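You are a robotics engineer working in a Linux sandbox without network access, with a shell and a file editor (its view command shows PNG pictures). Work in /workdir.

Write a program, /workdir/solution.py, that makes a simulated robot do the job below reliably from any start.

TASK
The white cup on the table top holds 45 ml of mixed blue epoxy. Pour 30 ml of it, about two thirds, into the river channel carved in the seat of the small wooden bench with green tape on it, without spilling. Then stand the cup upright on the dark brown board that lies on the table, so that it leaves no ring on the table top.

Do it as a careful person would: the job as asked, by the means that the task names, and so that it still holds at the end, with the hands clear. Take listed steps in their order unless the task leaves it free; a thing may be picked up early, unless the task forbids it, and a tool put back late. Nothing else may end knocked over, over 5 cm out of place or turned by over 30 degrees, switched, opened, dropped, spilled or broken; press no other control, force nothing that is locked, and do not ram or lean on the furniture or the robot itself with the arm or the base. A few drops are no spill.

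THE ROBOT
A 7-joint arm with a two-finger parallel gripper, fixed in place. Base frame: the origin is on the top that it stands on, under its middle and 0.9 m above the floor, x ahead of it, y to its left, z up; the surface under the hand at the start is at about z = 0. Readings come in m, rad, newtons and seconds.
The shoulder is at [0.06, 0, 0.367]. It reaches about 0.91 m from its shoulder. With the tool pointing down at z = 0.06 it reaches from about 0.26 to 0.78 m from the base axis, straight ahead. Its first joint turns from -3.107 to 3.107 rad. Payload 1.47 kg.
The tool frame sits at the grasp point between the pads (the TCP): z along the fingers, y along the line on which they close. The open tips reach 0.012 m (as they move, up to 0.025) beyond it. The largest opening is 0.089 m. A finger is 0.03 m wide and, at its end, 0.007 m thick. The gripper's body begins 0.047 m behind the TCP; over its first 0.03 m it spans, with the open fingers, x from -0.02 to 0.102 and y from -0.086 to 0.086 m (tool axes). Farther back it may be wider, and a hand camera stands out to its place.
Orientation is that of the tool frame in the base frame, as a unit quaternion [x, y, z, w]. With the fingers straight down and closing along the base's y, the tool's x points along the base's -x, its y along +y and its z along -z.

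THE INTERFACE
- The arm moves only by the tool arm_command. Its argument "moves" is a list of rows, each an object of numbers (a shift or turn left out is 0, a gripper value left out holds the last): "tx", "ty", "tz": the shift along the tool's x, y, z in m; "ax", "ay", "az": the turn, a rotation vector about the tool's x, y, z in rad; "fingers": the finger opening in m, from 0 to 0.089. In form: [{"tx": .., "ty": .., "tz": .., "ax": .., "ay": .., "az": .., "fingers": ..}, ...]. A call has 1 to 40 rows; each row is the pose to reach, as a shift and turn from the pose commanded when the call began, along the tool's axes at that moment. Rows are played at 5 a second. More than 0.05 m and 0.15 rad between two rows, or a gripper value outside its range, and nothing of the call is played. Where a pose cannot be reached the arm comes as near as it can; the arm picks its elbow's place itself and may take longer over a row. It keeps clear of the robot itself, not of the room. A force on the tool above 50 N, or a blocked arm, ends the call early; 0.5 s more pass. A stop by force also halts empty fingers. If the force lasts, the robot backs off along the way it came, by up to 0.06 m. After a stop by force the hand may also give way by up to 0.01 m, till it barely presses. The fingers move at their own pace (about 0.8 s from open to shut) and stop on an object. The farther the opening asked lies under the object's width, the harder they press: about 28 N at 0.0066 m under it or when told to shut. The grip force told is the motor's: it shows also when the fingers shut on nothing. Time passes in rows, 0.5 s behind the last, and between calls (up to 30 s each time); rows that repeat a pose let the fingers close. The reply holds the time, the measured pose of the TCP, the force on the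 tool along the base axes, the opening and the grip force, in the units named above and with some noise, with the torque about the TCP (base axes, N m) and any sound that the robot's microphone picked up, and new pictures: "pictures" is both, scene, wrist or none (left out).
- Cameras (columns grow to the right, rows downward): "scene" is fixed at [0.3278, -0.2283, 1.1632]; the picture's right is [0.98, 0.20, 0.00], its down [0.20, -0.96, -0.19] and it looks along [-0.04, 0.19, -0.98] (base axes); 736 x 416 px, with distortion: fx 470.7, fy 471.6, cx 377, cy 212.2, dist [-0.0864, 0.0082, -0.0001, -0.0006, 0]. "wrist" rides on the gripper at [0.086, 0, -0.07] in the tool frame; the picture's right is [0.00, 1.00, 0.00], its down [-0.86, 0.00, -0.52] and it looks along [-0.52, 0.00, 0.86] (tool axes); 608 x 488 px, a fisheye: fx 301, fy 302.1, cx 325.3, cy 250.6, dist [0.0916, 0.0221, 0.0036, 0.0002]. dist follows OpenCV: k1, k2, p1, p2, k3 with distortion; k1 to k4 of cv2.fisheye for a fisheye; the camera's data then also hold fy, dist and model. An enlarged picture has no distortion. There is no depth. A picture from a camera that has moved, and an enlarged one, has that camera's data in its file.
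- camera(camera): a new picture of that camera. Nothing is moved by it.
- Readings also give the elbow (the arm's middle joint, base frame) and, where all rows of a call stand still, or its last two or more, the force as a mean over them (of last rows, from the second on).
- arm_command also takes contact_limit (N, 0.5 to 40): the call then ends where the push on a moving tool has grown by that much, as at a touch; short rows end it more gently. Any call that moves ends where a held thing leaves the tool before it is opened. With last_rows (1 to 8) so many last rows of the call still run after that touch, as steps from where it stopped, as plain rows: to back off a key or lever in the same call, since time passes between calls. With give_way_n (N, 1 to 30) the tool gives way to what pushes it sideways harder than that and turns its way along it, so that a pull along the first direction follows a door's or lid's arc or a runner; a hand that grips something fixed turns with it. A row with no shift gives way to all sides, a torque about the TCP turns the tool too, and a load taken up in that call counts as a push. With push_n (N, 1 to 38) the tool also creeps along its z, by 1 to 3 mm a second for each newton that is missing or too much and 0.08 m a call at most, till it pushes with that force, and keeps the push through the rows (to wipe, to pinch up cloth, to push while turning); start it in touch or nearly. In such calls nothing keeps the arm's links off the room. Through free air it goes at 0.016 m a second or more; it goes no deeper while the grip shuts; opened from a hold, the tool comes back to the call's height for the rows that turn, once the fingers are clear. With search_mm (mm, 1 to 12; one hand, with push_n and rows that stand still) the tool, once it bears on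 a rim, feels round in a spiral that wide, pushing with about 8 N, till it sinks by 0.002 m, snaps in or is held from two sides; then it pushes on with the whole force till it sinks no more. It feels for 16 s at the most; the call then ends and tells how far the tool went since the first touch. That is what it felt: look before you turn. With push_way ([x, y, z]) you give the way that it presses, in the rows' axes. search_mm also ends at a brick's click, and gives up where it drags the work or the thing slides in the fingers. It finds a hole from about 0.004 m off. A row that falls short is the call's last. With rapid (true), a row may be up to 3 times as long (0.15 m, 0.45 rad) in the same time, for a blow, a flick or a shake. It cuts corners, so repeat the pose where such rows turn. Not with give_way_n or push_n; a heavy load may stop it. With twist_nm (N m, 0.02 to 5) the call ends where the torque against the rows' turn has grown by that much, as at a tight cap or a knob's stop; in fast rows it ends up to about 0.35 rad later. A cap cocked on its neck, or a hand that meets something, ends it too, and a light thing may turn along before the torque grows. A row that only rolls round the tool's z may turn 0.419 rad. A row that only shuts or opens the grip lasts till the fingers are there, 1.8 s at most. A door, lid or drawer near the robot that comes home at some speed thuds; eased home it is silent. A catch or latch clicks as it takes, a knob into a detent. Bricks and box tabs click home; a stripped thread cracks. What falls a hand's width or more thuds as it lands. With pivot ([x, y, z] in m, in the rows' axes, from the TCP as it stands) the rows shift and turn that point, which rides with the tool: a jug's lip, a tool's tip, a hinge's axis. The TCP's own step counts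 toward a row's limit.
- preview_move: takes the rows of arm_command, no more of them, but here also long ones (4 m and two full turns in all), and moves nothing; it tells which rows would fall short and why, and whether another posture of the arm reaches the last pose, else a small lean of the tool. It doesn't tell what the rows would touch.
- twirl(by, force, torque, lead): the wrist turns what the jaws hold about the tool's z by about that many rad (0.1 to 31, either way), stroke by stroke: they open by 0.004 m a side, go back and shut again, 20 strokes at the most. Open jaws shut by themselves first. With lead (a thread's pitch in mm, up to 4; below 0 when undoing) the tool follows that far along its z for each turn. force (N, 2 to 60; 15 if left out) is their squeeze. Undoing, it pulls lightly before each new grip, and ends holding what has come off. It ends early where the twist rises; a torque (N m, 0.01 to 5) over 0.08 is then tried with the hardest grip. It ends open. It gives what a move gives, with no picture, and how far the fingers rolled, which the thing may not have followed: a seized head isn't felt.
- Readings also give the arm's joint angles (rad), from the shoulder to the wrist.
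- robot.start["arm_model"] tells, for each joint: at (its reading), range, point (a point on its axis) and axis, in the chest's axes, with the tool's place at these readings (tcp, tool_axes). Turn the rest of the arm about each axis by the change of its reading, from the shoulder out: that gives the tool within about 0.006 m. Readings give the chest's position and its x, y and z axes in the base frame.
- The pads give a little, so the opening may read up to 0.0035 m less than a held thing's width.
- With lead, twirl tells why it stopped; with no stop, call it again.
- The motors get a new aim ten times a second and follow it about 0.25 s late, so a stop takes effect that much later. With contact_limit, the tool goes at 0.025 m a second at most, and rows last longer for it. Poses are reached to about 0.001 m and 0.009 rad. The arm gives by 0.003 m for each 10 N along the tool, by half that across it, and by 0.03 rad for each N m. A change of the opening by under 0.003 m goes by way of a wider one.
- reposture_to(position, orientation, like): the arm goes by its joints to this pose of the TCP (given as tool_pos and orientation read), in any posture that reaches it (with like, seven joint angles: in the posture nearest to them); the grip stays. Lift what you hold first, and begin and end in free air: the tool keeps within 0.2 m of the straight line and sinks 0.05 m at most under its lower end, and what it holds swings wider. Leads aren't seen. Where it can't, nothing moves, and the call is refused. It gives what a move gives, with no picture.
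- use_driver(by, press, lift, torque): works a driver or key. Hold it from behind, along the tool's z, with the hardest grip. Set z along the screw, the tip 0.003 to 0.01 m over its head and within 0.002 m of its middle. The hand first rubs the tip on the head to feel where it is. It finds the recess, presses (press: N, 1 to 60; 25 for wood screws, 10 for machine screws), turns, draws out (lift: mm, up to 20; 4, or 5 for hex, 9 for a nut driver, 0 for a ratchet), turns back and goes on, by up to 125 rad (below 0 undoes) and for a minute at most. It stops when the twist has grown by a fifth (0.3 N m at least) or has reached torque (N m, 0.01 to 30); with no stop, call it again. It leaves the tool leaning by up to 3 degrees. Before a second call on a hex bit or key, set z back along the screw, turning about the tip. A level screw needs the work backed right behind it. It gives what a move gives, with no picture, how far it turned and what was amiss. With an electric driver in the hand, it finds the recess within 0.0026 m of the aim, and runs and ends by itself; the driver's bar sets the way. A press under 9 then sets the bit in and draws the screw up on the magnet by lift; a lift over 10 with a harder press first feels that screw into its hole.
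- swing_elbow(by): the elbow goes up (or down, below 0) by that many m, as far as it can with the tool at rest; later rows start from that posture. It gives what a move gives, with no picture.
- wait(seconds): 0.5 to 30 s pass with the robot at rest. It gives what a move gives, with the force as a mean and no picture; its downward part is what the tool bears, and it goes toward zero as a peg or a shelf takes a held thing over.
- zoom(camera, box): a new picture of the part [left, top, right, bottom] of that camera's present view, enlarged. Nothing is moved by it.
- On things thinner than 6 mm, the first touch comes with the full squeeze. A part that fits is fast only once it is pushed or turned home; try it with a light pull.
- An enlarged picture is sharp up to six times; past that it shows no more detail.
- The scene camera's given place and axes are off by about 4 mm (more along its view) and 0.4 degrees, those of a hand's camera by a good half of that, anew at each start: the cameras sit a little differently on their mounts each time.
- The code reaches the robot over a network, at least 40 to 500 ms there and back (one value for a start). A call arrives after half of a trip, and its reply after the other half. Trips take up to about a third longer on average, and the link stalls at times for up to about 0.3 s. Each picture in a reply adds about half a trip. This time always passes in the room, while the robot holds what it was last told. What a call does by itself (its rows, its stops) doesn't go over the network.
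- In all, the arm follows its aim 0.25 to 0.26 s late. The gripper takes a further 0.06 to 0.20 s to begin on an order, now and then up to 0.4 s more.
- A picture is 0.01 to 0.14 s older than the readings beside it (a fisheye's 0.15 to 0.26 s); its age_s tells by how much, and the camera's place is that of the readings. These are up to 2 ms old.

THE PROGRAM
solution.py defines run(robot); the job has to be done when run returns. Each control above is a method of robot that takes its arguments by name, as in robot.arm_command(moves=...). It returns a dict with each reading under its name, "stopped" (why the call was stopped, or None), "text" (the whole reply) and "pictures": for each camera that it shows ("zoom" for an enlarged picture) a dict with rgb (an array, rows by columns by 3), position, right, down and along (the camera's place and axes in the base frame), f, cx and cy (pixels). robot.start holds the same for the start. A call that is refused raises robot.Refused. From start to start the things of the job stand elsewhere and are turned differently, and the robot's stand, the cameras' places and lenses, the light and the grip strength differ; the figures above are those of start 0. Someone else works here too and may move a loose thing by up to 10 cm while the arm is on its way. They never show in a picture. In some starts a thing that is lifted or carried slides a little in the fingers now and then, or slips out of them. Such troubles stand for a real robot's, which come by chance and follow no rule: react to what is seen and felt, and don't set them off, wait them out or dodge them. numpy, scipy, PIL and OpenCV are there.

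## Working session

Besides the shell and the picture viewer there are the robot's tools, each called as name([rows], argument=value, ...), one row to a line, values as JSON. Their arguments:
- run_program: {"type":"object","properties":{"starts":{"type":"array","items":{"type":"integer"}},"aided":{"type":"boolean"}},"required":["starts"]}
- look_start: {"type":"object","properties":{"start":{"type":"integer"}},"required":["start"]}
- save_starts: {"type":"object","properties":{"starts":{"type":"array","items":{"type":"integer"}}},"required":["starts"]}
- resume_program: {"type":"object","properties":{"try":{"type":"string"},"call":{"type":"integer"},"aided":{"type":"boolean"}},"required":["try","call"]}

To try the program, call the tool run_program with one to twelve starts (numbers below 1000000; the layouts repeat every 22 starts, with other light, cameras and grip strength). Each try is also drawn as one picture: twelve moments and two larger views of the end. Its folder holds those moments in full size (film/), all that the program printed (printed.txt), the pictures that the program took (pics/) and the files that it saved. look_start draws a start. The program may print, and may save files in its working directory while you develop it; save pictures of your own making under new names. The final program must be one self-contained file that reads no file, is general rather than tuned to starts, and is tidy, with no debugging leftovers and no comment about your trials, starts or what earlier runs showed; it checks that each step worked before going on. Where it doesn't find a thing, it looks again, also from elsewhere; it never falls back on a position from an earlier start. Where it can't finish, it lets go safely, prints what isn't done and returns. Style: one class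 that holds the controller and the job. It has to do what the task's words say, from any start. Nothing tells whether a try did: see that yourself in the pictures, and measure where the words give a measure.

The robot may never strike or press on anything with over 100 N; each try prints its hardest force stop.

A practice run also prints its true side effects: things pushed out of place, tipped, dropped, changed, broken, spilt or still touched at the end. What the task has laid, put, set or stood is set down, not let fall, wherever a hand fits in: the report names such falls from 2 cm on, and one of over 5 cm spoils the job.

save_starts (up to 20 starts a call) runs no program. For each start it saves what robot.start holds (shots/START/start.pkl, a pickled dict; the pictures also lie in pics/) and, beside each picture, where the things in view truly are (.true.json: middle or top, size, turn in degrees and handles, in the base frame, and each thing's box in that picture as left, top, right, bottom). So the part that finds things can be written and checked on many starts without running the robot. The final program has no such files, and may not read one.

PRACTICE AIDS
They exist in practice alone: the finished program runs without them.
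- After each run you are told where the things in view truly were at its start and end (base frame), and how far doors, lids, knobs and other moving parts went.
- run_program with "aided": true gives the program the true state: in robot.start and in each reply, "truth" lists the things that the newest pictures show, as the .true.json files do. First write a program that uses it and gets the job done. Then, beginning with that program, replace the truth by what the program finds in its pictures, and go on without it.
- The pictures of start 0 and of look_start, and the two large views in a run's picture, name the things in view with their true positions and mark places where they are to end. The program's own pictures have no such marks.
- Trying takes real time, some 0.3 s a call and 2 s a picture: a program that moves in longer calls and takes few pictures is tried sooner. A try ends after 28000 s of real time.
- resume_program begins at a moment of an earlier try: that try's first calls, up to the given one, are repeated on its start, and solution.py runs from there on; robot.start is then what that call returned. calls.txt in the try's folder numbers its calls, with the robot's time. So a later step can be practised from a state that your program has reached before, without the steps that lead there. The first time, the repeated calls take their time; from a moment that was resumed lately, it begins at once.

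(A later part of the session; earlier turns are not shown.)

```bash
cd /workdir; cat src/c_vision.py
```

```text
# ---------------------------------------------------------------- pictures
# A view is a camera's picture with "log" (its colours' logarithms) and "clear" (1 where the
# robot and what it holds do not block the sight).

def camera_axes(view):
    return np.array([view["right"], view["down"], view["along"]], float)


def focal(view):
    return np.array([view["f"], view.get("fy", view["f"])], float)


def project(view, points):
    """Pixels of base frame points."""
    seen = (points - view["position"]) @ camera_axes(view).T
    if view.get("model") == "fisheye":
        side = np.hypot(seen[..., 0], seen[..., 1]) + 1e-12
        angle = np.arctan2(side, seen[..., 2])
        bent = angle * np.polyval(np.r_[view["dist"][::-1], 1], angle ** 2)
        flat = seen[..., :2] * (bent / side)[..., None]
    else:
        flat = seen[..., :2] / np.maximum(seen[..., 2:], 1e-3)
        if view.get("dist") is not None:
            k1, k2, _, _, k3 = view["dist"]
            square = np.minimum((flat ** 2).sum(-1, keepdims=True), 2.0)
            flat = flat * np.polyval([k3, k2, k1, 1], square)
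    return flat * focal(view) + (view["cx"], view["cy"])


def rays(view, pixels):
    """Unit directions, in the base frame, of pixels."""
    flat = ((pixels - (view["cx"], view["cy"])) / focal(view)).reshape(-1, 1, 2)
    if view.get("model") == "fisheye":
        flat = cv2.fisheye.undistortPoints(flat, np.eye(3), np.array(view["dist"], float))
    elif view.get("dist") is not None:
        flat = cv2.undistortPoints(flat, np.eye(3), np.array(view["dist"], float))
    flat = flat.reshape(pixels.shape)
    ways = np.concatenate([flat, np.ones_like(flat[..., :1])], -1) @ camera_axes(view)
    return ways / np.linalg.norm(ways, axis=-1, keepdims=True)


def blocked(eye, ways, middles, radii):
    """Which lines of sight from the eye pass through one of the balls."""
    offsets = middles - eye
    distance = np.linalg.norm(offsets, axis=-1)
    outside = distance > radii + 0.012
    cone = np.sqrt(1 - (radii[outside] / distance[outside]) ** 2)
    return (ways @ (offsets[outside] / distance[outside, None]).T > cone).any(-1)


def make_view(picture, middles, radii):
    """A view of a picture, or of another view, in which these balls block the sight."""
    view = dict(picture, position=np.array(picture["position"], float))
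    height, width = picture["rgb"].shape[:2]
    pixels = np.stack(np.meshgrid(np.linspace(1.5, width - 2.5, width // 4),
                                  np.linspace(1.5, height - 2.5, height // 4)), -1)
    clear = ~blocked(view["position"], rays(view, pixels), middles, radii + 0.004)
    view["clear"] = cv2.resize(clear.astype(np.float32), (width, height)) * picture.get("clear", 1)
    view["clear"][picture["rgb"].max(-1) < 3] = 0
    view["log"] = np.log(picture["rgb"].astype(np.float32) + 8)
    return view


def sample(view, image, points):
    """An image of this view, read where the points (rows by columns by 3) show; 0 outside it."""
    pixels = project(view, points).astype(np.float32)
    return cv2.remap(image, pixels[..., 0], pixels[..., 1], cv2.INTER_LINEAR)


def visible(view, points):
    return sample(view, view["clear"], points) > 0.99


def blur(image, sigma):
    return cv2.GaussianBlur(image, (0, 0), sigma)


def ramp(value, low, high):
    return np.clip((value - low) / (high - low), 0, 1)


def box_round(view, points):
    """The part of the picture that shows these points, or None where they lie outside it."""
    pixels = project(view, points).reshape(-1, 2)
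    size = np.array(view["rgb"].shape[1::-1])
    low, high = np.maximum(pixels.min(0), 0), np.minimum(pixels.max(0), size - 1)
    return [int(v) for v in (*low, *high)] if (high - low).min() > 20 else None


def colours(view):
    """Lightness, warmth (red over blue) and yellowness, against the white of the table top."""
    log = blur(view["log"], 0.7)
    light, spread = log.mean(-1), np.ptp(log, axis=-1)
    plain = (view["clear"] > 0.99) & (spread < 0.22) & (log.max(-1) < np.log(258))
    plain |= not plain.any()
    white = np.median(log[plain & (light >= np.percentile(light[plain], 90) - 0.3)], 0)
    red, green, blue = np.moveaxis(log - white.astype(np.float32), -1, 0)
    return (red + green + blue) / 3, red - blue, green - blue


# ---------------------------------------------------------------- finding things on the table

def search_table(view, height, images, shapes, judge, yaws):
    """The best place for a flat shape at this height, and its score.

    `shapes` gives masks for points in the thing's frame. `judge` scores the images' means
    under them, and gets the share of the first mask that is in sight.
    """
    plane = on_thing((0.5, 0, 0), grid((0.75, 0.95), 0.007), height)
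    patch = grid((0.2, 0.2), 0.007)
    size = [fft.next_fast_len(n + len(patch), True) for n in plane.shape[:2]]
    middle = tuple(slice(len(patch) // 2, len(patch) // 2 + n) for n in plane.shape[:2])
    seen = visible(view, plane).astype(np.float32)
    layers = fft.rfft2([sample(view, blur(image.astype(np.float32), 1), plane) * seen
                        for image in images] + [seen], size)
    best = (-np.inf, None)
    for yaw in yaws:
        masks = np.array(shapes(on_thing((0, 0, -yaw), -patch, 0)[..., :2]), np.float32)
        masks = fft.rfft2(masks / masks.sum((1, 2), keepdims=True), size)

        def spread(layer, mask):
            return fft.irfft2(layers[layer] * masks[mask], size)[middle]

        shares = [spread(-1, mask) for mask in range(len(masks))]
        score = judge(lambda layer, mask: spread(layer, mask) / np.maximum(shares[mask], 0.05),
                      shares[0])
        cell = np.unravel_index(score.argmax(), score.shape)
        best = max(best, (float(score[cell]), np.r_[plane[cell][:2], yaw]), key=lambda b: b[0])
    return best


def beyond(local, half):
    return (abs(local) - half).max(-1)


def spot_bench(view):
    """The rough place of the bench: a pale wooden seat with the darker channel in it."""
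    light, warm, yellow = colours(view)
    wood = ramp(warm, 0.15, 0.26) * ramp(light, -0.95, -0.7) * ramp(yellow, 0.03, 0.1)

    def shapes(local):
        out, off = beyond(local, SEAT_HALF), channel_distance(local)
        inside = out < -0.004
        return (inside, (out > 0.004) & (out < 0.02), inside & (off < CHANNEL_HALF),
                inside & (off > CHANNEL_HALF + 0.003) & (off < CHANNEL_HALF + 0.02))

    def judge(mean, share):
        channel = np.clip(mean(1, 3) - mean(1, 2), -0.2, 0.2)
        return (mean(0, 0) - 0.5 * mean(0, 1) + 2 * channel) * ramp(share, 0.2, 0.6)

    score, place = search_table(view, SEAT_HEIGHT, (wood, np.clip(light, -0.9, 0.3)), shapes, judge,
                                np.arange(0, 360, 5) * DEG)
    return place if score > 1.1 else None


def spot_board(view):
    """The rough place of the board: a dark brown strip on the white table."""
    light, warm, yellow = colours(view)
    brown = ramp(warm, 0.15, 0.28) * ramp(-light, 0.4, 0.6) * ramp(yellow, -0.04, 0.03)
    table = ramp(light, -0.6, -0.35) * (1 - ramp(warm, 0.15, 0.3))

    def shapes(local):
        out = beyond(local, BOARD_HALF)
        return out < -0.003, (out > 0.006) & (out < 0.025)

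    def judge(mean, share):
        return (mean(0, 0) - mean(0, 1)) * ramp(mean(1, 1), 0.1, 0.4) * ramp(share, 0.2, 0.6)

    score, place = search_table(view, BOARD_HEIGHT, (brown, table), shapes, judge,
                                np.arange(0, 180, 3) * DEG)
    return place if score > 0.7 else None


def spot_cup(view, volume, base):
    """A score and the rough place of a cup's foot at this height: blue with white wall all round."""
    light, warm, _ = colours(view)
    level, radius = pool_of(volume)
    blue = (ramp(-warm, 0.25, 0.6) * view["clear"]).astype(np.float32)
    white = (ramp(light, -1.1, -0.7) * (1 - ramp(abs(warm), 0.15, 0.3))).astype(np.float32)
    _, _, stats, middles = cv2.connectedComponentsWithStats((blue > 0.5).astype(np.uint8))
    pool = np.vstack([ring(r * radius, level, 16) for r in (0.3, 0.6, 0.85)])
    wall = np.vstack([ring(radius + 0.008, level), ring(0.037, 0.08), ring(0.042, 0.09)])
    shifts = on_thing((0, 0, 0), grid((0.03, 0.03), 0.002), 0).reshape(-1, 1, 3)
    best = (0.45, None)
    for way in rays(view, middles)[1:][stats[1:, cv2.CC_STAT_AREA] > 25]:
        middle = view["position"] + way * (base + level - view["position"][2]) / min(way[2], -1e-3)
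        if np.hypot(*middle[:2]) > 1.1 or middle[0] < -0.2:
            continue
        feet = middle - level * UP + shifts
        to_eye = view["position"] - middle
        at_rim = pool + to_eye * (CUP_HEIGHT - level) / to_eye[2]
        open_pool = pool[np.hypot(at_rim[:, 0], at_rim[:, 1]) < RIM_RADIUS]
        if len(open_pool) < 12:
            continue
        on_pool = wall + to_eye * (level - wall[:, 2:]) / to_eye[2]
        open_wall = wall[np.hypot(on_pool[:, 0], on_pool[:, 1]) > radius + 0.004]
        whiteness = sample(view, white, feet + open_wall).mean(1)
        score = np.sqrt(sample(view, blue, feet + open_pool).mean(1)) * ramp(whiteness, 0.6, 1)
        best = max(best, (score.max(), feet[score.argmax(), 0]), key=lambda b: b[0])
    return best


def clutter_heights(view, board):
    """For each pixel, how tall the thing may be that shows there: wood lies low, tools do not."""
    light, warm, yellow = colours(view)
    wooden = (warm > 0.15) & (yellow > 0.3 * warm) & (light > -1)
    tall = ~wooden & ((light < -1) | (np.ptp([warm, yellow, 0 * warm], axis=0) > 0.3))
    heights = np.float32(0.055 * wooden + 0.11 * tall)
    if board is not None:
        edge = on_thing(board, outline(BOARD_HALF + 0.008)[0], BOARD_HEIGHT / 2)
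        cv2.fillPoly(heights, [project(view, edge)[np.argsort(np.arctan2(*in_thing(board, edge)))]
                               .clip(-1e4, 1e4).astype(np.int32)], 0)
    speck = max(round(0.009 * view["f"] / view["position"][2]), 1)
    return ndimage.grey_dilation(ndimage.grey_opening(heights, speck), 2 * speck)
```

```bash
cd /workdir; cat src/c_fine.py
```

```text
# ---------------------------------------------------------------- fitting outlines

def best_mix(response, step, patterns, amounts):
    """The mix of patterns of offsets that collects most response across an outline.

    `response` has a row for each point of the outline and a column for each offset. Also gives
    each point's column for that mix. What the outline leaves open stays near zero.
    """
    mixes = np.stack(np.meshgrid(*amounts), -1).reshape(-1, len(amounts))
    middle, scores = response.shape[1] // 2, -100 * np.linalg.norm(mixes, axis=1)
    for row, pattern in zip(response, patterns / step):
        scores += row.take(np.rint(mixes @ pattern).astype(int) + middle, mode="clip")
    mix = mixes[scores.argmax()]
    return mix, np.clip(np.rint(patterns @ mix / step).astype(int) + middle, 0, 2 * middle)


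def fit_outline(view, place, points, normals, heights, respond):
    """Move a guessed place until an outline lies on its edges in the picture.

    Gives the place, and for each point of the outline whether it is in sight and on an edge.
    """
    step, lever = 0.0005, 0.15
    local = points[:, None] + normals[:, None] * steps(0.05, step)[:, None]
    rows = np.arange(len(points))
    for reach, cell in ((0.024, 0.002), (0.004, 0.0005)):
        across = on_thing(place, local, heights[:, None])
        seen = ndimage.minimum_filter1d(visible(view, across), 13)
        response = respond(sample(view, blur(view["log"], 0.6), across)) * seen
        turning = (points[:, 0] * normals[:, 1] - points[:, 1] * normals[:, 0]) / lever
        mix, columns = best_mix(ndimage.gaussian_filter1d(response, 0.7 * cell / step), step,
                                np.column_stack([normals, turning]),
                                (steps(reach, cell), steps(reach, cell), steps(0.7 * reach, cell)))
        place = np.r_[on_thing(place, mix[:2], 0)[:2], place[2] + mix[2] / lever]
    return place, seen[rows, columns], ndimage.maximum_filter1d(response, 7)[rows, columns] > 0.45


def sides(profiles, width):
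    """The mean of so many samples on the inner side of each offset, and on its outer side."""
    means = ndimage.uniform_filter1d(profiles, width, 1)
    return np.roll(means, width // 2 + 1, 1), np.roll(means, -(width // 2 + 1), 1)


def fit_bench(view, place, least):
    """The bench's place from the edges of its seat and channel; None unless so many points fit."""
    points, normals = outline(SEAT_HALF)
    count = len(points)
    line, run = along_channel(np.linspace(0.08, 0.92, 35))
    for side in (-1, 1):
        outward = heading(run + side * np.pi / 2)[:, :2]
        points, normals = np.vstack([points, line + CHANNEL_HALF * outward]), np.vstack([normals, outward])

    def respond(log):
        inner, outer = sides(log[:count], 5)
        change = np.linalg.norm(inner - outer, axis=-1)
        seat = change / (change + 0.12) * ramp(inner[..., 0] - inner[..., 2], 0.12, 0.22)
        inner, outer = sides(log[count:], 13)
        paler = (outer - inner).mean(-1).clip(0)
        return np.vstack([seat, paler / (paler + 0.1) * ramp(outer[..., 0] - outer[..., 2], 0.12, 0.22)])

    place, seen, found = fit_outline(view, place, points, normals, np.full(len(points), SEAT_HEIGHT), respond)
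    seat, channel = (found[part].sum() / max(seen[part].sum(), least / 2)
                     for part in (slice(count), slice(count, None)))
    return place if seat > 0.5 and channel > 0.7 and found.sum() >= least else None


def fit_board(view, place, least):
    """The board's place from its outline on the table or floor; None unless so many points fit."""
    points, normals = outline(BOARD_HALF)
    to_eye = rotate(about_z(-place[2]), view["position"] - on_thing(place, points, 0))
    heights = np.where((to_eye[:, :2] * normals).sum(1) > 0, 0.001, BOARD_HEIGHT)

    def respond(log):
        inner, outer = sides(log, 5)
        paler = (outer - inner)[..., 2].clip(0)
        inner, outer = sides(log[..., 0] - log[..., 2], 13)
        browner = (inner - outer).clip(0)
        return np.maximum(paler / (paler + 0.25), browner / (browner + 0.22)) * ramp(browner, 0.04, 0.14)

    place, seen, found = fit_outline(view, place, points, normals, heights, respond)
    return place if found.sum() >= max(0.65 * seen.sum(), least) else None


def trace_ring(view, middle, attitude, radius, slack, respond):
    """Lines of sight to a nearly round edge near a guessed circle, its radius within the slack."""
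    angles = np.arange(120) * 3 * DEG
    ways = heading(angles) @ attitude.T
    patterns = np.stack([np.cos(angles), np.sin(angles), 1 + 0 * angles, np.cos(2 * angles)], 1)
    step, offsets = 0.0001, steps(0.018, 0.0001)
    for shift, cell, widen in ((0.012, 0.0008, 3), (0.0012, 0.0003, 1)):
        across = middle + ways[:, None] * (radius + offsets)[:, None]
        response = respond(across)
        mix, columns = best_mix(ndimage.gaussian_filter1d(response, widen), step, patterns, (
            steps(shift, cell), steps(shift, cell), steps(slack, cell), steps(slack / 2, cell)))
        middle = middle + attitude[:, :2] @ mix[:2]
    near = np.where(abs(np.arange(len(offsets)) - columns[:, None]) <= 7, response, 0)
    rows = np.flatnonzero(near.max(1) > 0.4)
    sights = across[rows, near[rows].argmax(1)] - view["position"]
    return sights / np.linalg.norm(sights, axis=1, keepdims=True)


def trace_pool(view, middle, attitude, radius, slack):
    """Lines of sight to the edge of the epoxy, where blue gives way to the paler wall."""
    log = blur(view["log"], 0.7)

    def respond(across):
        red, _, blue = np.moveaxis(sample(view, log, across), -1, 0)
        rise = ndimage.gaussian_filter1d(ndimage.grey_opening(red, (1, 15)), 1.2, order=1).clip(0)
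        blueness = ndimage.maximum_filter1d(blue - red, 13)
        return (rise / (rise + 0.05) * ramp(np.roll(blueness, 8, 1), 0.4, 0.6)
                * (1 - ramp(np.roll(blueness, -11, 1), 0.5, 0.7)))

    return trace_ring(view, middle, attitude, radius, slack, respond)


def trace_rim(view, middle, attitude):
    """Lines of sight to the rim's outer edge, known by the edges of the lip just inside it."""
    log = blur(view["log"], 0.8)

    def respond(across):
        slope = abs(ndimage.gaussian_filter1d(sample(view, log, across), 1.5, 1, order=1)).mean(-1)
        edges = slope / (slope + 0.01)
        return sum(weight * np.roll(edges, shift, 1) for shift, weight in RIM_EDGES)

    return trace_ring(view, middle, attitude, RIM_RADIUS, 0.005, respond)


def on_plane(eye, sights, point, normal):
    """Where lines of sight meet a plane, from that point of it."""
    return eye - point + sights * ((point - eye) @ normal / (sights @ normal))[:, None]


def fit_circle(eye, sights, middle, radius, least):
    """The shift that lays a level circle on lines of sight; None unless so many of them fit."""
    if len(sights) < least:
        return None
    points = on_plane(eye, sights, middle, UP)[:, :2]

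    def misfit(shift):
        return np.linalg.norm(points - shift, axis=1) - radius

    shift = least_squares(misfit, np.zeros(2), loss="soft_l1", f_scale=0.0005, x_scale=0.001).x
    return np.r_[shift, 0] if (abs(misfit(shift)) < 0.003).sum() >= least else None


def fit_cup(eye, rim, pool, foot, attitude, volume):
    """The cup's pose and content from sights of its rim and its epoxy; and the share that fits.

    The fingers press the cup slightly oval, which is fitted too.
    """
    def pose(x):
        turned = attitude @ turn([x[3], x[4], 0])
        return foot + x[:3] + (attitude - turned)[:, 2] * CUP_HEIGHT, turned

    def misfit(x):
        base, turned = pose(x)
        level, radius = pool_of(x[5])
        oval = (1, 1 - x[6])
        lip = on_plane(eye, rim, base + CUP_HEIGHT * turned[:, 2], turned[:, 2]) @ turned
        edge = on_plane(eye, pool, base + level * turned[:, 2], UP) @ turned
        return np.r_[np.linalg.norm(lip[:, :2] / oval, axis=1) - RIM_RADIUS,
                     np.linalg.norm(edge[:, :2] / oval, axis=1) - radius - TAPER * edge[:, 2]]

    x = np.r_[np.zeros(5), volume, 0.04]
    for loss in ("soft_l1", "cauchy"):
        x = least_squares(misfit, x, loss=loss, f_scale=0.00015, x_scale="jac", gtol=None).x
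    close = abs(misfit(x)) < 0.0004
    return *pose(x), x[5], min(close[:len(rim)].sum(), close[len(rim):].sum()) / 120


def finger_offset(view, position, orientation):
    """How far to the side the picture puts the middle between the two fingers."""
    side, along = np.meshgrid(steps(0.075, 0.00025), np.linspace(-0.02, 0.015, 30))
    points = position + np.stack([0.008 + 0 * side, side, along], -1) @ orientation.T
    dark = 1 - ramp(sample(view, blur(view["log"], 1), points).max(-1), np.log(50), np.log(100))
    edges = ndimage.gaussian_filter1d(dark, 2, order=1)
    shifts = np.arange(-64, 65)
    match = [-(edges * np.roll(edges[:, ::-1], shift, 1)).sum() for shift in shifts]
    return shifts[np.argmax(match)] * 0.00025 / 2


def pool_middle(view, expected, volume):
    """The bluest disc of the epoxy's size near where it is expected, in the held cup."""
    blue = ramp(view["log"][..., 2] - view["log"][..., 0], 0.4, 0.7).astype(np.float32)
    disc = np.vstack([ring(share * pool_of(volume)[1], 0, 16) for share in (0.4, 0.7, 0.95)])
    middles = expected + on_thing((0, 0, 0), grid((0.03, 0.03), 0.002), 0).reshape(-1, 1, 3)
    scores = sample(view, blue, middles + disc).mean(1)
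    return middles[scores > scores.max() - 0.05].mean((0, 1))
```

```bash
cd /workdir; cat src/d_class.py src/e_plan.py
```

```text
# ---------------------------------------------------------------- the controller and the job

class CupUnclear(RuntimeError):
    """The hand's camera could not measure the cup."""


class EpoxyJob:
    """Moves the arm, looks, plans and does the job.

    A step that fails raises RuntimeError and is tried again; a thing that can't be found from
    anywhere raises LookupError and ends the job.
    """

    def __init__(self, robot):
        self.robot = robot
        self.arm = read_arm(robot.start)
        self.read(robot.start)
        self.cup = self.bench = self.board = None
        self.lost = {"cup", "bench", "board"}
        self.seen_full, self.seen_free = np.zeros((2, *ROOM_SHAPE), bool)
        self.clutter = np.ones(ROOM_SHAPE)
        self.camera_offsets, self.scene_shift = [], np.zeros(3)
        self.opening = OPEN
        self.hold = self.rim_mark = self.pose_bias = None
        self.volume, self.full_reading = FULL_ML, None
        self.poured = self.on_board = False

    # ------------------------------------------------------------ moving

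    def read(self, reply):
        self.reply = reply
        self.position = np.array(reply["tool_pos"], float)
        self.orientation = Rotation.from_quat(reply["orientation"]).as_matrix()
        self.joints = np.array(reply["joint angles"], float)

    def play(self, positions, orientations, **options):
        """One call that passes through these poses, a row for each."""
        shifts = (positions - self.position) @ self.orientation
        turns = Rotation.from_matrix(self.orientation.T @ orientations).as_rotvec()
        rows = [dict(zip(("tx", "ty", "tz", "ax", "ay", "az"), map(float, row)))
                for row in np.hstack([shifts, turns])]
        self.read(self.robot.arm_command(moves=rows, **options))
        return self.reply["stopped"]

    def try_move(self, path, stride=0.035, swing=0.1, **options):
        """Follow a path with eased starts and stops. Gives the reason if it ends early."""
        positions = np.vstack([self.position, np.reshape(path[0], (-1, 3))])
        turns = Rotation.from_matrix(np.vstack([[self.orientation], np.reshape(path[1], (-1, 3, 3))]))
        lengths = np.maximum(np.linalg.norm(np.diff(positions, axis=0), axis=1) / stride,
                             (turns[:-1].inv() * turns[1:]).magnitude() / swing)
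        run = np.r_[0, np.cumsum(lengths + 1e-6)]
        ends = np.linspace(0, run[-1], 1 + int(np.ceil(run[-1] / 36)))
        for begin, end in zip(ends, ends[1:]):
            count = int(np.ceil(end - begin)) + 3
            pace = np.minimum(np.minimum(np.arange(count), np.arange(count)[::-1]) + 1, 3)
            at = np.minimum(begin + (end - begin) * np.cumsum(pace) / pace.sum(), end)
            stopped = self.play(np.stack([np.interp(at, run, axis) for axis in positions.T], 1),
                                Slerp(run, turns)(at).as_matrix(), **options)
            if stopped:
                return stopped
        if np.linalg.norm(self.position - positions[-1]) > 0.015:
            return "it fell short of its goal"
        return None

    def move(self, path, **options):
        """Follow a path to its end, with the cup still in the fingers if it was there."""
        stopped = self.try_move(path, **options)
        self.check_grip()
        if stopped:
            raise RuntimeError(f"the arm stopped: {stopped}")

    def grip(self, opening):
        self.opening = opening
        self.read(self.robot.arm_command(moves=[{"fingers": opening}] * 5))

    def pause(self, seconds):
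        self.read(self.robot.wait(seconds=seconds))

    def check_grip(self):
        """Tighten a grip that has gone slack, and make sure that the cup is still there."""
        if self.hold is None:
            return
        if self.reply["grip_force"] < 2.5:
            self.grip(self.opening - TIGHTEN)
        if self.reply["grip_force"] < 1.5:
            self.hold = None
            raise RuntimeError("the cup is not in the fingers")

    def cup_pose(self):
        """Foot and attitude of the cup in the hand."""
        attitude = self.orientation @ self.hold[1].T
        return self.position - attitude @ self.hold[0], attitude

    def carrying(self):
        """Foot and facing of the upright cup in the hand."""
        foot, attitude = self.cup_pose()
        return foot, np.arctan2(-attitude[0, 1], attitude[1, 1])

    def hand(self):
        return HAND if self.hold is None else hand_with_cup(self.hold)

    # ------------------------------------------------------------ looking

    def look(self, camera, box=None):
        """A view from this camera, or an enlarged part of it."""
        if box is None:
            picture = self.robot.camera(camera=camera)["pictures"][camera]
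        else:
            picture = self.robot.zoom(camera=camera, box=box)["pictures"]["zoom"]
        hand = HAND if self.hold is None else hand_with_cup(self.hold, CUP_OUTLINE)
        middles, radii = body_balls(self.arm, self.joints[None], hand)
        view = make_view(picture, middles[0], radii)
        if camera == "scene":
            view["position"] += self.scene_shift
        else:
            if box is None and self.hold is None:
                self.camera_offsets.append(finger_offset(view, self.position, self.orientation))
            view["position"] -= np.median(self.camera_offsets or [0]) * self.orientation[:, 1]
        return view

    def look_closer(self, view, points):
        box = box_round(view, points)
        if box is None:
            raise RuntimeError("the cup is out of the hand camera's sight")
        return self.look("wrist", box)

    def support(self, point):
        """The height of what lies under a point: the seat, the board or the table top."""
        for place, half, top in ((self.bench, SEAT_HALF, SEAT_HEIGHT), (self.board, BOARD_HALF, BOARD_HEIGHT)):
            if place is not None and box_distance(point, place, half, 1) < 0:
                return top
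        return 0.0

    def find(self, name, view):
        """The place of the bench, the board or the standing cup in a view, or None."""
        if name == "cup":
            spots = [spot_cup(view, self.volume, base) for base in (0.0, BOARD_HEIGHT, SEAT_HEIGHT)]
            spots = [(score, foot) for score, foot in spots
                     if foot is not None and abs(foot[2] - self.support(foot)) < 0.001]
            return max(spots, key=lambda spot: spot[0], default=(0, None))[1]
        spot, fit = (spot_bench, fit_bench) if name == "bench" else (spot_board, fit_board)
        for guess in (spot(view), getattr(self, name)):
            place = None if guess is None else fit(view, guess, 70)
            if place is not None:
                return place
        return None

    def look_round(self, *names):
        """Bring these things' places and the clutter up to date, as far as they show from here."""
        views = [self.look("scene"), self.look("wrist")]
        for name in sorted(names):
            place, near = (self.find(name, view) for view in views)
            if place is None or name == "cup" and near is not None:
                place = near
            elif name == "board" and near is not None and np.linalg.norm((near - place)[:2]) < 0.03:
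                # The hand's camera is the truer one, so the scene camera's place is drawn toward it.
                shift = 0.6 * (near - place) * (1, 1, 0)
                place, self.scene_shift = place + shift, self.scene_shift + shift
            if place is not None:
                setattr(self, name, place)
                self.lost.discard(name)
        self.map_clutter(views)

    def map_clutter(self, views):
        """A cell counts as full where it seemed so in some view, and no view saw through it."""
        cells = ROOM_CORNER + ROOM_CELL * np.moveaxis(np.indices(ROOM_SHAPE), 0, -1)
        flat = cells.reshape(ROOM_SHAPE[0], -1, 3)
        for view in views:
            seen = visible(view, flat).reshape(ROOM_SHAPE)
            heights = sample(view, clutter_heights(view, self.board), flat).reshape(ROOM_SHAPE)
            self.seen_full |= seen & (heights > cells[..., 2])
            self.seen_free |= seen & (heights <= cells[..., 2])
        if self.hold is None and self.cup is not None:
            self.seen_free |= post_distance(cells, self.cup, RIM_RADIUS + 0.005, 0, 1) < 0
        full = self.seen_full & ~self.seen_free
        if full.any():
            self.clutter = ndimage.distance_transform_edt(~full) * ROOM_CELL

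    def survey(self, *names):
        """Look for these things, and swing the arm round to look again while any is missing."""
        self.look_round(*names)
        shoulder = self.arm["points"][0] * (1, 1, 0)
        for bearing in (0.8, 0.0, -0.8, -1.5, 1.5):
            missing = self.lost.intersection(names)
            if not missing:
                return
            turns = about_z(np.linspace(0, bearing - np.arctan2(*(self.position - shoulder)[1::-1]), 12))
            path = (shoulder + turns @ (self.position - shoulder))[None], (turns @ self.orientation)[None]
            if np.isfinite(self.follow(self.joints, path, self.hand())[1][0]):
                self.move(path)
                self.look_round(*missing)
        if self.lost.intersection(names):
            raise LookupError("found no " + " and no ".join(sorted(self.lost.intersection(names))))

    def centre_cup(self):
        """The standing cup's place, from the edge of its epoxy or, if that is hidden, from its rim."""
        view = self.look("wrist")
        foot = self.find("cup", view)
        if foot is not None:
            level, radius = pool_of(self.volume)
            close = self.look_closer(view, foot + ring(radius + 0.015, level))
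            sights = trace_pool(close, foot + level * UP, np.eye(3), radius, 0.001)
            shift = fit_circle(close["position"], sights, foot + level * UP, radius, 40)
        if foot is None or shift is None:
            foot = self.cup
            sights = trace_rim(view, foot + CUP_HEIGHT * UP, np.eye(3))
            shift = fit_circle(view["position"], sights, foot + CUP_HEIGHT * UP, RIM_RADIUS, 60)
        if shift is None:
            raise RuntimeError("the cup does not show where it stood")
        return foot + shift

    def gauge_cup(self, base=None):
        """Measure how the upright cup sits in the hand. Gives the reading of its content.

        With the height of a base on which it stands, the measure's own error is learnt.
        """
        foot, attitude = self.cup_pose()
        level, radius = pool_of(self.volume)
        view = self.look("wrist")
        rim = trace_rim(view, foot + CUP_HEIGHT * attitude[:, 2], attitude)
        middle = pool_middle(view, foot + level * attitude[:, 2], self.volume)
        close = self.look_closer(view, middle + ring(0.04, 0))
        pool = trace_pool(close, middle, about_z(self.carrying()[1]), radius, 0.005)
        if min(len(rim), len(pool)) >= 50:
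            foot, attitude, reading, share = fit_cup(view["position"], rim, pool, foot, attitude, self.volume)
            if share > 0.5:
                if base is not None:
                    mouth = foot + CUP_HEIGHT * attitude[:, 2]
                    upright = about_z(np.arctan2(-attitude[0, 1], attitude[1, 1]))
                    self.pose_bias = (np.r_[mouth[:2], base] - foot) @ attitude, attitude.T @ upright
                foot, attitude = foot + attitude @ self.pose_bias[0], attitude @ self.pose_bias[1]
                self.hold = (self.position - foot) @ attitude, attitude.T @ self.orientation
                self.rim_mark = self.mark_rim(view)
                return reading
        raise CupUnclear("the cup does not show clearly between the fingers")

    def check_hold(self):
        """Gauge the held cup, and grip it closer if it has slid to where it is narrower."""
        reading = self.gauge_cup()
        squeeze = width_at(self.hold) - self.reply["finger_gap"]
        if self.reply["grip_force"] < 5 and squeeze + TIGHTEN < MOST_SQUEEZE:
            self.grip(self.opening - TIGHTEN)
            reading = self.gauge_cup()
        return reading

    def mark_rim(self, view):
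        """Where a view puts the middle of the rim, in the held cup's frame; NaN if it is unclear."""
        foot, attitude = self.cup_pose()
        mouth = foot + CUP_HEIGHT * attitude[:, 2]
        rim = on_plane(view["position"], trace_rim(view, mouth, attitude), mouth, attitude[:, 2]) @ attitude
        if len(rim) < 50:
            return np.full(2, np.nan)
        return least_squares(lambda x: np.linalg.norm((rim[:, :2] - x[:2]) / x[2:], axis=1) - 1,
                             (0, 0, RIM_RADIUS, RIM_RADIUS), loss="soft_l1", f_scale=0.005, x_scale=0.001).x[:2]

    def sits_still(self, view):
        """Whether the cup sits in the hand as it did when it was last gauged."""
        return np.linalg.norm(self.mark_rim(view) - self.rim_mark) < 0.003

    def check_board(self):
        """The board's place anew, from what shows round the cup. It stays if too little is in sight."""
        hidden = True
        for camera, least in (("wrist", 14), ("scene", 25)):
            view = self.look(camera)
            if self.hold is None:
                view = make_view(view, self.cup + CUP_OUTLINE[:, :3], CUP_OUTLINE[:, 3])
            place = fit_board(view, self.board, least)
            if place is not None:
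                self.board = place
                return
            edge = on_thing(self.board, outline(BOARD_HALF)[0][None], BOARD_HEIGHT)
            hidden &= visible(view, edge).sum() < 2 * least
        if not hidden:
            self.lost.add("board")
            raise RuntimeError("the board does not show under the cup")

    # ------------------------------------------------------------ planning

    def posture_cost(self, joints, hand, cup_place=None):
        """How tight these postures are against limits and things; infinite where they touch."""
        middles, radii = body_balls(self.arm, joints, hand)
        owner = np.r_[self.arm["owner"], np.full(len(hand), 6)]
        moving, link, far = owner > 0, (owner > 0) & (owner < 6), (owner > 3)

        def gap(distance, part):
            return (distance(middles[:, part]) - radii[part]).min(1)

        def apart(first, second):
            offsets = middles[:, first, None] - middles[:, None, second]
            return (np.linalg.norm(offsets, axis=-1) - radii[first, None] - radii[second]).min((1, 2))

        def things(points):
            distance = np.full(points.shape[:-1], 1.0)
            if self.bench is not None:
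                distance = box_distance(points, self.bench, SEAT_HALF + 0.003, SEAT_HEIGHT + 0.003)
            return distance

        def stand(points):
            return np.minimum.reduce([box_distance(points, *PLATE),
                                      post_distance(points, MAST, 0.03, 0, 0.8),
                                      post_distance(points, MAST, 0.08, 0.78, 0.95)])

        def clutter(points):
            cells = np.moveaxis((points - ROOM_CORNER) / ROOM_CELL, -1, 0)
            return ndimage.map_coordinates(self.clutter, cells, order=1, mode="nearest")

        links = np.minimum(gap(things, link), gap(lambda p: p[..., 2] - BOARD_HEIGHT, link))
        if cup_place is not None:
            links = np.minimum(links, gap(
                lambda p: post_distance(p, cup_place, RIM_RADIUS, 0, cup_place[2] + CUP_HEIGHT + 0.01), link))
        fingers = gap(things, owner == 6)
        bare = (owner == 6) & (np.arange(len(owner)) < len(self.arm["owner"]) + len(HAND))
        itself = np.minimum.reduce([gap(stand, moving), apart(far, owner < 2),
                                    apart(bare, (owner > 1) & (owner < 5))])
        limit = np.minimum(joints - self.arm["limits"][:, 0], self.arm["limits"][:, 1] - joints).min(1)
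        bend = joints[:, 3] - STRAIGHT_ELBOW
        loose = gap(clutter, link | bare)
        cost = (4 * shortfall(links, 0.07) + 0.3 * shortfall(links, 0.17) + 2 * shortfall(fingers, 0.035)
                + 2 * shortfall(itself, 0.04) + 1.5 * shortfall(limit, 0.35) + shortfall(bend, 0.6)
                + shortfall(loose, 0.03))
        free = (links > 0.012) & (fingers > 0.008) & (itself > 0) & (limit > 0.04) & (bend > 0.08)
        return np.where(free, cost, np.inf)

    def follow(self, joints, path, hand, cup_place=None):
        """Play candidate paths on the arm's model. Gives the last postures and each path's cost."""
        count, steps = path[0].shape[:2]
        joints = np.array(np.broadcast_to(joints, (count, 7)))
        worst, travel = np.zeros(count), np.zeros(count)
        for step in range(steps):
            alive = np.flatnonzero(np.isfinite(worst))
            if not len(alive):
                break
            moved = joints[alive]
            for _ in range(4):
                motion, error = step_toward(self.arm, moved, path[0][alive, step], path[1][alive, step])
                moved = moved + motion
            stride = abs(moved - joints[alive]).max(1)
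            cost = self.posture_cost(moved, hand, cup_place) + 4 * np.maximum(stride - 0.35, 0)
            worst[alive] = np.maximum(worst[alive], np.where(error < 0.002, cost, np.inf))
            travel[alive] += stride
            joints[alive] = moved
        return joints, worst + 0.05 * travel

    def grasp_options(self):
        """Ways to take the cup, the best for each pitch first, with the postures that they need."""
        shoulder = self.arm["points"][0]
        foot = self.cup
        bearing = np.arctan2(*(foot - shoulder)[1::-1])
        seeds = np.array([(bearing - swing / 2, 0.5, swing, 1.8, roll, flex, 0)
                          for swing in (-1, 0, 1)
                          for roll, flex in ((0, -0.3), (-1.6, 0.9), (1.6, 0.9), (-1.3, -0.8),
                                             (1.3, -0.8), (0, 1.5))])
        facing = np.repeat(bearing + np.arange(-180, 180, 15) * DEG, len(seeds))
        feet = np.tile(foot, (len(facing), 1))
        options = []
        for pitch in PITCHES:
            hold = hold_at(pitch)
            leave = leave_path(hold, feet, facing)
            joints = np.tile(seeds, (len(facing) // len(seeds), 1))
            for _ in range(40):
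                motion, error = step_toward(self.arm, joints, leave[0][:, 0], leave[1][:, 0], 1e-3)
                joints = wrap(joints + motion)
            good = np.flatnonzero(error < 0.001)
            above, going = self.follow(joints[good], (leave[0][good], leave[1][good]), HAND, foot)
            lift = lift_path(hold, feet[good], facing[good], np.linspace(foot[2] + 0.02, CARRY_HEIGHT, 6))
            lifted, lifting = self.follow(joints[good], lift, hand_with_cup(hold))
            coming = np.max([self.posture_cost(self.joints + share * (above - self.joints), HAND, foot)
                             for share in np.linspace(0.15, 0.85, 6)], 0)
            costs = (going + 0.5 * lifting + 8 * (pitch - PITCHES[0]) + 0.2 * np.minimum(coming, 10)
                     + 0.01 * abs(above - self.joints).sum(1))
            options += [{"cost": cost, "pitch": pitch, "facing": face, "above": a, "lifted": b}
                        for cost, face, a, b in zip(costs, facing[good], above, lifted)
                        if np.isfinite(cost)]
        distinct = []
        for option in sorted(options, key=lambda option: option["cost"]):
            peers = [other for other in distinct if other["pitch"] == option["pitch"]]
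            if all(abs(option["lifted"] - other["lifted"]).max() > 0.35 for other in peers):
                distinct.append({**option, "rank": len(peers)})
        return sorted(distinct, key=lambda option: option["rank"])

    def pour_options(self, joints, hold, foot, facing, coarse=False):
        """Ways to pour from this carrying pose, best first."""
        shares = (0.2, 0.35, 0.52, 0.7) if coarse else (0.14, 0.2, 0.28, 0.36, 0.44, 0.52, 0.62, 0.72, 0.8)
        share, way, side = (a.ravel() for a in np.meshgrid(
            shares, np.arange(0, 360, 20 if coarse else 10) * DEG, (-POUR_SIDE, POUR_SIDE)))
        local, run = along_channel(share)
        target = on_thing(self.bench, local, SEAT_HEIGHT)
        way = way + self.bench[2] + run
        tilt = tilt_path(hold, target, way, way - side, np.linspace(0, LAST_TILT, 8))
        wrists = tilt[0] - WRIST_LENGTH * tilt[1][..., 2] - self.arm["points"][0]
        near = np.flatnonzero(np.linalg.norm(wrists, axis=-1).max(1) < WRIST_REACH)
        share, way, side, run, target = (a[near] for a in (share, way, side, run, target))
        over = target - RIM_RADIUS * heading(way) + (CARRY_HEIGHT - SEAT_HEIGHT) * UP
        hand = hand_with_cup(hold)
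        carry = carry_path(hold, self.arm["points"][0], foot, facing, over, way - side)
        upright, carrying = self.follow(joints, carry, hand)
        good = np.flatnonzero(np.isfinite(carrying))
        costs = np.full(len(near), np.inf)
        costs[good] = carrying[good] + self.follow(
            upright[good], (tilt[0][near[good]], tilt[1][near[good]]), hand)[1]
        costs += 3 * (share - 0.48) ** 2 + 0.25 * np.sin(way - self.bench[2] - run) ** 2
        return [{"cost": costs[i], "share": share[i], "way": way[i], "facing": way[i] - side[i],
                 "foot": over[i], "upright": upright[i]}
                for i in np.argsort(costs)[:12] if np.isfinite(costs[i])]

    def standing_costs(self, joints, hold, foot, facing, spots, to_facings):
        """The cost of carrying the cup to each spot, standing it there and leaving it."""
        over = spots * (1, 1, 0) + CARRY_HEIGHT * UP
        down = join(carry_path(hold, self.arm["points"][0], foot, facing, over, to_facings),
                    lift_path(hold, spots, to_facings, np.linspace(CARRY_HEIGHT, spots[0, 2] - 0.004, 7)))
        standing, costs = self.follow(joints, down, hand_with_cup(hold))
        good = np.flatnonzero(np.isfinite(costs))
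        costs[good] += 0.5 * self.follow(
            standing[good], leave_path(hold, spots[good], to_facings[good]), HAND)[1]
        return costs

    def place_options(self, joints, hold, foot, facing, coarse=False):
        """Ways to stand the cup on the board from this carrying pose, best first."""
        along, to_facing = (a.ravel() for a in np.meshgrid(
            np.linspace(-0.14, 0.14, 5 if coarse else 15), np.arange(0, 360, 15) * DEG))
        spots = on_thing(self.board, np.stack([along, 0 * along], -1), BOARD_HEIGHT)
        over = spots + (CARRY_HEIGHT - BOARD_HEIGHT) * UP
        costs = (self.standing_costs(joints, hold, foot, facing, spots, to_facing)
                 + 30 * along ** 2 + 0.3 * np.cos(to_facing - self.board[2]) ** 2)
        return [{"cost": costs[i], "facing": to_facing[i], "foot": over[i]}
                for i in np.argsort(costs)[:12] if np.isfinite(costs[i])]

    def plan_grasps(self):
        """Grasps from which the pour and the setting down can follow, best first."""
        plans = []
        for grasp in self.grasp_options()[:30]:
            best = min((plan["total"] for plan in plans), default=np.inf)
            if grasp["rank"] >= 2 and best < 2.5 or grasp["rank"] >= 4 and plans:
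                break
            hold = hold_at(grasp["pitch"])
            pours = self.pour_options(grasp["lifted"], hold, np.r_[self.cup[:2], CARRY_HEIGHT],
                                      grasp["facing"], coarse=True)
            for pour in pours[:2]:
                places = self.place_options(pour["upright"], hold, pour["foot"], pour["facing"], coarse=True)
                if places:
                    plans.append({**grasp, "total": grasp["cost"] + pour["cost"] + places[0]["cost"],
                                  "pour": pour, "place": places[0]})
                    break
        return sorted(plans, key=lambda plan: plan["total"])
```

```bash
cd /workdir; cat src/f_job.py
```

```text
    # ------------------------------------------------------------ taking the cup

    def go_above_cup(self):
        """Bring the open hand above the cup in a posture that suits the whole job; gives the plan."""
        for plan in self.plan_grasps():
            positions, orientations = leave_path(hold_at(plan["pitch"]), self.cup[None],
                                                 np.array([plan["facing"]]))
            try:
                self.read(self.robot.reposture_to(
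                    position=positions[0, -1].tolist(), like=plan["above"].tolist(),
                    orientation=Rotation.from_matrix(orientations[0, -1]).as_quat().tolist()))
            except self.robot.Refused:
                continue
            if not self.reply["stopped"] and abs(self.joints - plan["above"]).max() < 0.5:
                return plan
        raise RuntimeError("found no way to take the cup")

    def take_cup(self):
        self.lost.add("cup")
        self.survey("cup", "bench", "board")
        plan = self.go_above_cup()
        hold, facing = hold_at(plan["pitch"]), np.array([plan["facing"]])
        planned = self.cup
        self.look_round("cup", "bench", "board")
        path = backward(leave_path(hold, self.cup[None], facing))
        if (np.linalg.norm(self.cup - planned) > 0.04
                or self.follow(self.joints, path, HAND, self.cup)[1][0] > plan["cost"] + 0.6):
            raise RuntimeError("the way down to the cup has changed")
        self.move((path[0][0, :-4], path[1][0, :-4]))

        planned, self.cup = self.cup, self.centre_cup()
        if np.linalg.norm(self.cup - planned) > 0.025:
            raise RuntimeError("the cup has been moved")
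        path = backward(leave_path(hold, self.cup[None], facing))
        self.move((path[0][0, -4:], path[1][0, -4:]), stride=0.005, contact_limit=4)
        self.close_on_cup(hold, facing[0])

        foot = self.carrying()[0]
        self.move(lift_path(self.hold, foot[None], facing, [self.cup[2] + 0.02]), stride=0.006)
        self.move(lift_path(self.hold, foot[None], facing, [CARRY_HEIGHT]), stride=0.03)

    def close_on_cup(self, hold, facing):
        """With the open fingers round the cup: set them true, and grip it lightly."""
        self.hold = hold
        try:
            self.gauge_cup(self.cup[2])
            self.cup = self.cup_pose()[0]
        finally:
            self.hold = None
        self.move(tool_for(hold, self.cup, about_z(facing)), stride=0.003)
        self.grip(SHUT)
        if self.reply["grip_force"] < 3:
            raise RuntimeError("the fingers missed the cup")
        self.hold, self.on_board = hold, False
        self.gauge_cup(self.cup[2])

    # ------------------------------------------------------------ pouring

    def excess(self):
        return self.volume - (FULL_ML - POUR_ML)

    def carry(self, foot, facing):
        self.move(carry_path(self.hold, self.arm["points"][0], *self.carrying(),
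                             foot[None], np.array([facing])), stride=0.03)

    def go_over_bench(self):
        """Carry the cup to where it can be tipped over the channel; gives that way to pour."""
        self.check_hold()
        self.survey("bench")
        options = self.pour_options(self.joints, self.hold, *self.carrying())
        if not options:
            self.stand_cup()
            raise RuntimeError("the channel is out of reach with this grip")
        option = next((option for option in options[:4] if self.place_options(
            option["upright"], self.hold, option["foot"], option["facing"], coarse=True)), options[0])
        planned = self.bench
        self.carry(option["foot"], option["facing"])
        self.look_round("bench")
        if np.linalg.norm(self.bench[:2] - planned[:2]) > 0.025:
            raise RuntimeError("the bench has been moved")
        return option

    def measure_content(self):
        """Hold the cup truly upright and read what is in it. The full cup sets the scale."""
        for _ in range(4):
            self.pause(2)
            reading = self.check_hold()
            if self.cup_pose()[1][2, 2] > np.cos(1.5 * DEG):
                self.full_reading = self.full_reading or reading
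                self.volume = FULL_ML * reading / self.full_reading
                return
            foot, facing = self.carrying()
            self.move(tool_for(self.hold, foot, about_z(facing)), swing=0.05)
        raise RuntimeError("the cup does not stay upright in the fingers")

    def tilt(self, option, start, end, swing):
        """Tip the cup from one tilt to another, with its lip over the channel all the way."""
        target = on_thing(self.bench, along_channel(option["share"])[0], SEAT_HEIGHT)
        self.move(tilt_path(self.hold, target[None], np.array([option["way"]]),
                            np.array([option["facing"]]), np.linspace(start, end, 8)[1:]),
                  stride=0.02, swing=swing)

    def take_aim(self, view):
        """With the cup half tipped, the channel shows beyond its lip: find it anew."""
        place = fit_bench(view, self.bench, 40)
        if place is None:
            self.lost.add("bench")
            raise RuntimeError("the channel does not show under the cup")
        self.bench = place

    def pour_once(self, option, deepest):
        """Tip the cup by stages and stand it up again. Breaks off where it slides in the fingers."""
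        tilt = AIM_TILT
        self.tilt(option, 0, tilt, 0.08)
        onset = np.interp(self.volume, LEFT_ML, TILTS) - 4 * DEG
        for goal, swing, dwell in ((onset, 0.05, 0.5), (deepest - 2 * DEG, 0.005, 2), (deepest, 0.005, DWELL)):
            view = self.look("wrist")
            if not self.sits_still(view):
                break
            if tilt == AIM_TILT:
                self.take_aim(view)
            self.volume = min(self.volume, np.interp(-goal, -TILTS, LEFT_ML))
            self.tilt(option, tilt, goal, swing)
            self.pause(dwell)
            tilt = goal
        if tilt > onset:
            self.tilt(option, tilt, DRIP_TILT, 0.05)
            self.pause(1.5)
        self.tilt(option, DRIP_TILT if tilt > onset else tilt, 0, 0.08)
        return tilt == deepest

    def pour(self):
        """Pour to the tilt that leaves a third in the cup, measure, and pour again if need be."""
        option = self.go_over_bench()
        self.measure_content()
        deepest = aimed = np.interp(FULL_ML - POUR_ML, LEFT_ML, TILTS)
        for _ in range(6):
            if self.excess() < TOLERANCE_ML:
                self.poured = True
                return
            whole = self.pour_once(option, deepest)
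            self.measure_content()
            if whole:
                lag = aimed - np.interp(self.volume, LEFT_ML, TILTS)
                deepest = min(deepest + np.clip(0.7 * lag, 0, 2 * DEG), LAST_TILT)
        raise RuntimeError("the pour did not come to its measure")

    # ------------------------------------------------------------ setting the cup down

    def stand_cup(self):
        """Stand the cup on the board, let go, and see that it stands there."""
        self.survey("board")
        options = self.place_options(self.joints, self.hold, *self.carrying())
        if not options:
            raise RuntimeError("the board is out of reach")
        over, facing = options[0]["foot"], np.array([options[0]["facing"]])
        planned = self.board
        self.carry(over, facing[0])
        self.look_round("board")
        if np.linalg.norm(self.board[:2] - planned[:2]) > 0.025:
            raise RuntimeError("the board has been moved")
        for height in (0.04, 0.02):
            spot = along_board(self.board, over)
            self.move(lift_path(self.hold, spot[None], facing, [BOARD_HEIGHT + height]), stride=0.03)
            with suppress(CupUnclear):
                self.check_hold()
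            self.check_board()
        self.set_down(along_board(self.board, over), facing)
        self.move((self.position + 0.1 * UP, self.orientation))
        self.cup = self.centre_cup()
        self.check_board()
        self.withdraw()
        if box_distance(self.cup, self.board, BOARD_HALF, 1) > 0.004 - FOOT_RADIUS:
            raise RuntimeError("the cup is not wholly on the board")
        self.on_board = True

    def set_down(self, spot, facing):
        """Lower the cup until it is felt to stand on the spot, open, and draw the fingers back."""
        self.move(lift_path(self.hold, spot[None], facing, [spot[2] + 0.012]), stride=0.005)
        for _ in range(4):
            touched = self.try_move(lift_path(self.hold, spot[None], facing, [spot[2] - 0.01]),
                                    stride=0.0015, contact_limit=1.5)
            if touched and self.cup_pose()[0][2] < spot[2] + 0.007:
                self.cup, self.hold = np.r_[self.cup_pose()[0][:2], spot[2]], None
                self.grip(OPEN)
                self.move((self.position - STANDOFF * self.orientation[:, 2], self.orientation), stride=0.01)
                return
            self.check_grip()
        raise RuntimeError("the cup found no footing")

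    def put_back(self):
        """Stand the cup where it was taken from."""
        facings = np.arange(0, 360, 15) * DEG
        costs = self.standing_costs(self.joints, self.hold, *self.carrying(),
                                    np.tile(self.cup, (len(facings), 1)), facings)
        if not np.isfinite(costs.min()):
            raise RuntimeError("the cup's first place is out of reach")
        facing = facings[[costs.argmin()]]
        self.carry(np.r_[self.cup[:2], CARRY_HEIGHT], facing[0])
        self.move(lift_path(self.hold, self.cup[None], facing, [self.cup[2] + 0.04]), stride=0.03)
        self.set_down(self.cup, facing)
        self.withdraw()

    def withdraw(self):
        rise = max(CLEAR_HEIGHT - self.position[2], 0)
        self.try_move((self.position + rise * UP, self.orientation))

    # ------------------------------------------------------------ the whole job

    def attempt(self, step):
        """Do a step, and recover if it fails. Gives the trouble, or None."""
        try:
            step()
            return None
        except (RuntimeError, LookupError, self.robot.Refused) as trouble:
            print(f"Trouble: {trouble}.")
            for remedy in (self.right_cup, self.clear_hand):
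                with suppress(RuntimeError, self.robot.Refused):
                    remedy()
            return trouble

    def right_cup(self):
        """Bring a held cup upright at the carrying height."""
        if self.hold is not None:
            foot, attitude = self.cup_pose()
            mouth = foot + CUP_HEIGHT * attitude[:, 2]
            self.move(tool_for(self.hold, np.r_[mouth[:2], CARRY_HEIGHT], about_z(self.carrying()[1])),
                      stride=0.02, swing=0.06)
            self.pause(1)

    def clear_hand(self):
        """Open an empty hand and draw it back and up."""
        if self.hold is None:
            self.grip(OPEN)
            if self.position[2] < CLEAR_HEIGHT - 0.01 and self.orientation[2, 2] < 0:
                self.try_move((self.position - STANDOFF * self.orientation[:, 2], self.orientation), stride=0.01)
            self.withdraw()

    def finish(self):
        """Do what is left of the job."""
        if self.hold is None:
            self.take_cup()
        if not self.poured:
            self.pour()
        self.stand_cup()

    def run(self):
        troubles = []
        while len(troubles) < 10:
            trouble = self.attempt(self.finish)
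            troubles.append(str(trouble))
            if trouble is None or isinstance(trouble, LookupError) or troubles.count(str(trouble)) > 3:
                break
            if troubles.count(str(trouble)) == 2 and not self.poured and self.hold is not None:
                self.attempt(self.stand_cup)  # The next attempt then begins with a fresh grip.
        for step in (self.stand_cup, self.put_back, self.put_back):
            if self.hold is not None:
                self.attempt(step)
        gone = FULL_ML - self.volume
        print(f"Poured about {gone:.0f} ml into the channel." if self.poured and abs(gone - POUR_ML) < 5 else
              f"Not done: {POUR_ML:.0f} ml were to be poured; about {gone:.0f} ml have left the cup.")
        print("The cup stands on the board." if self.on_board else "Not done: the cup is not on the board.")


def run(robot):
    EpoxyJob(robot).run()
```

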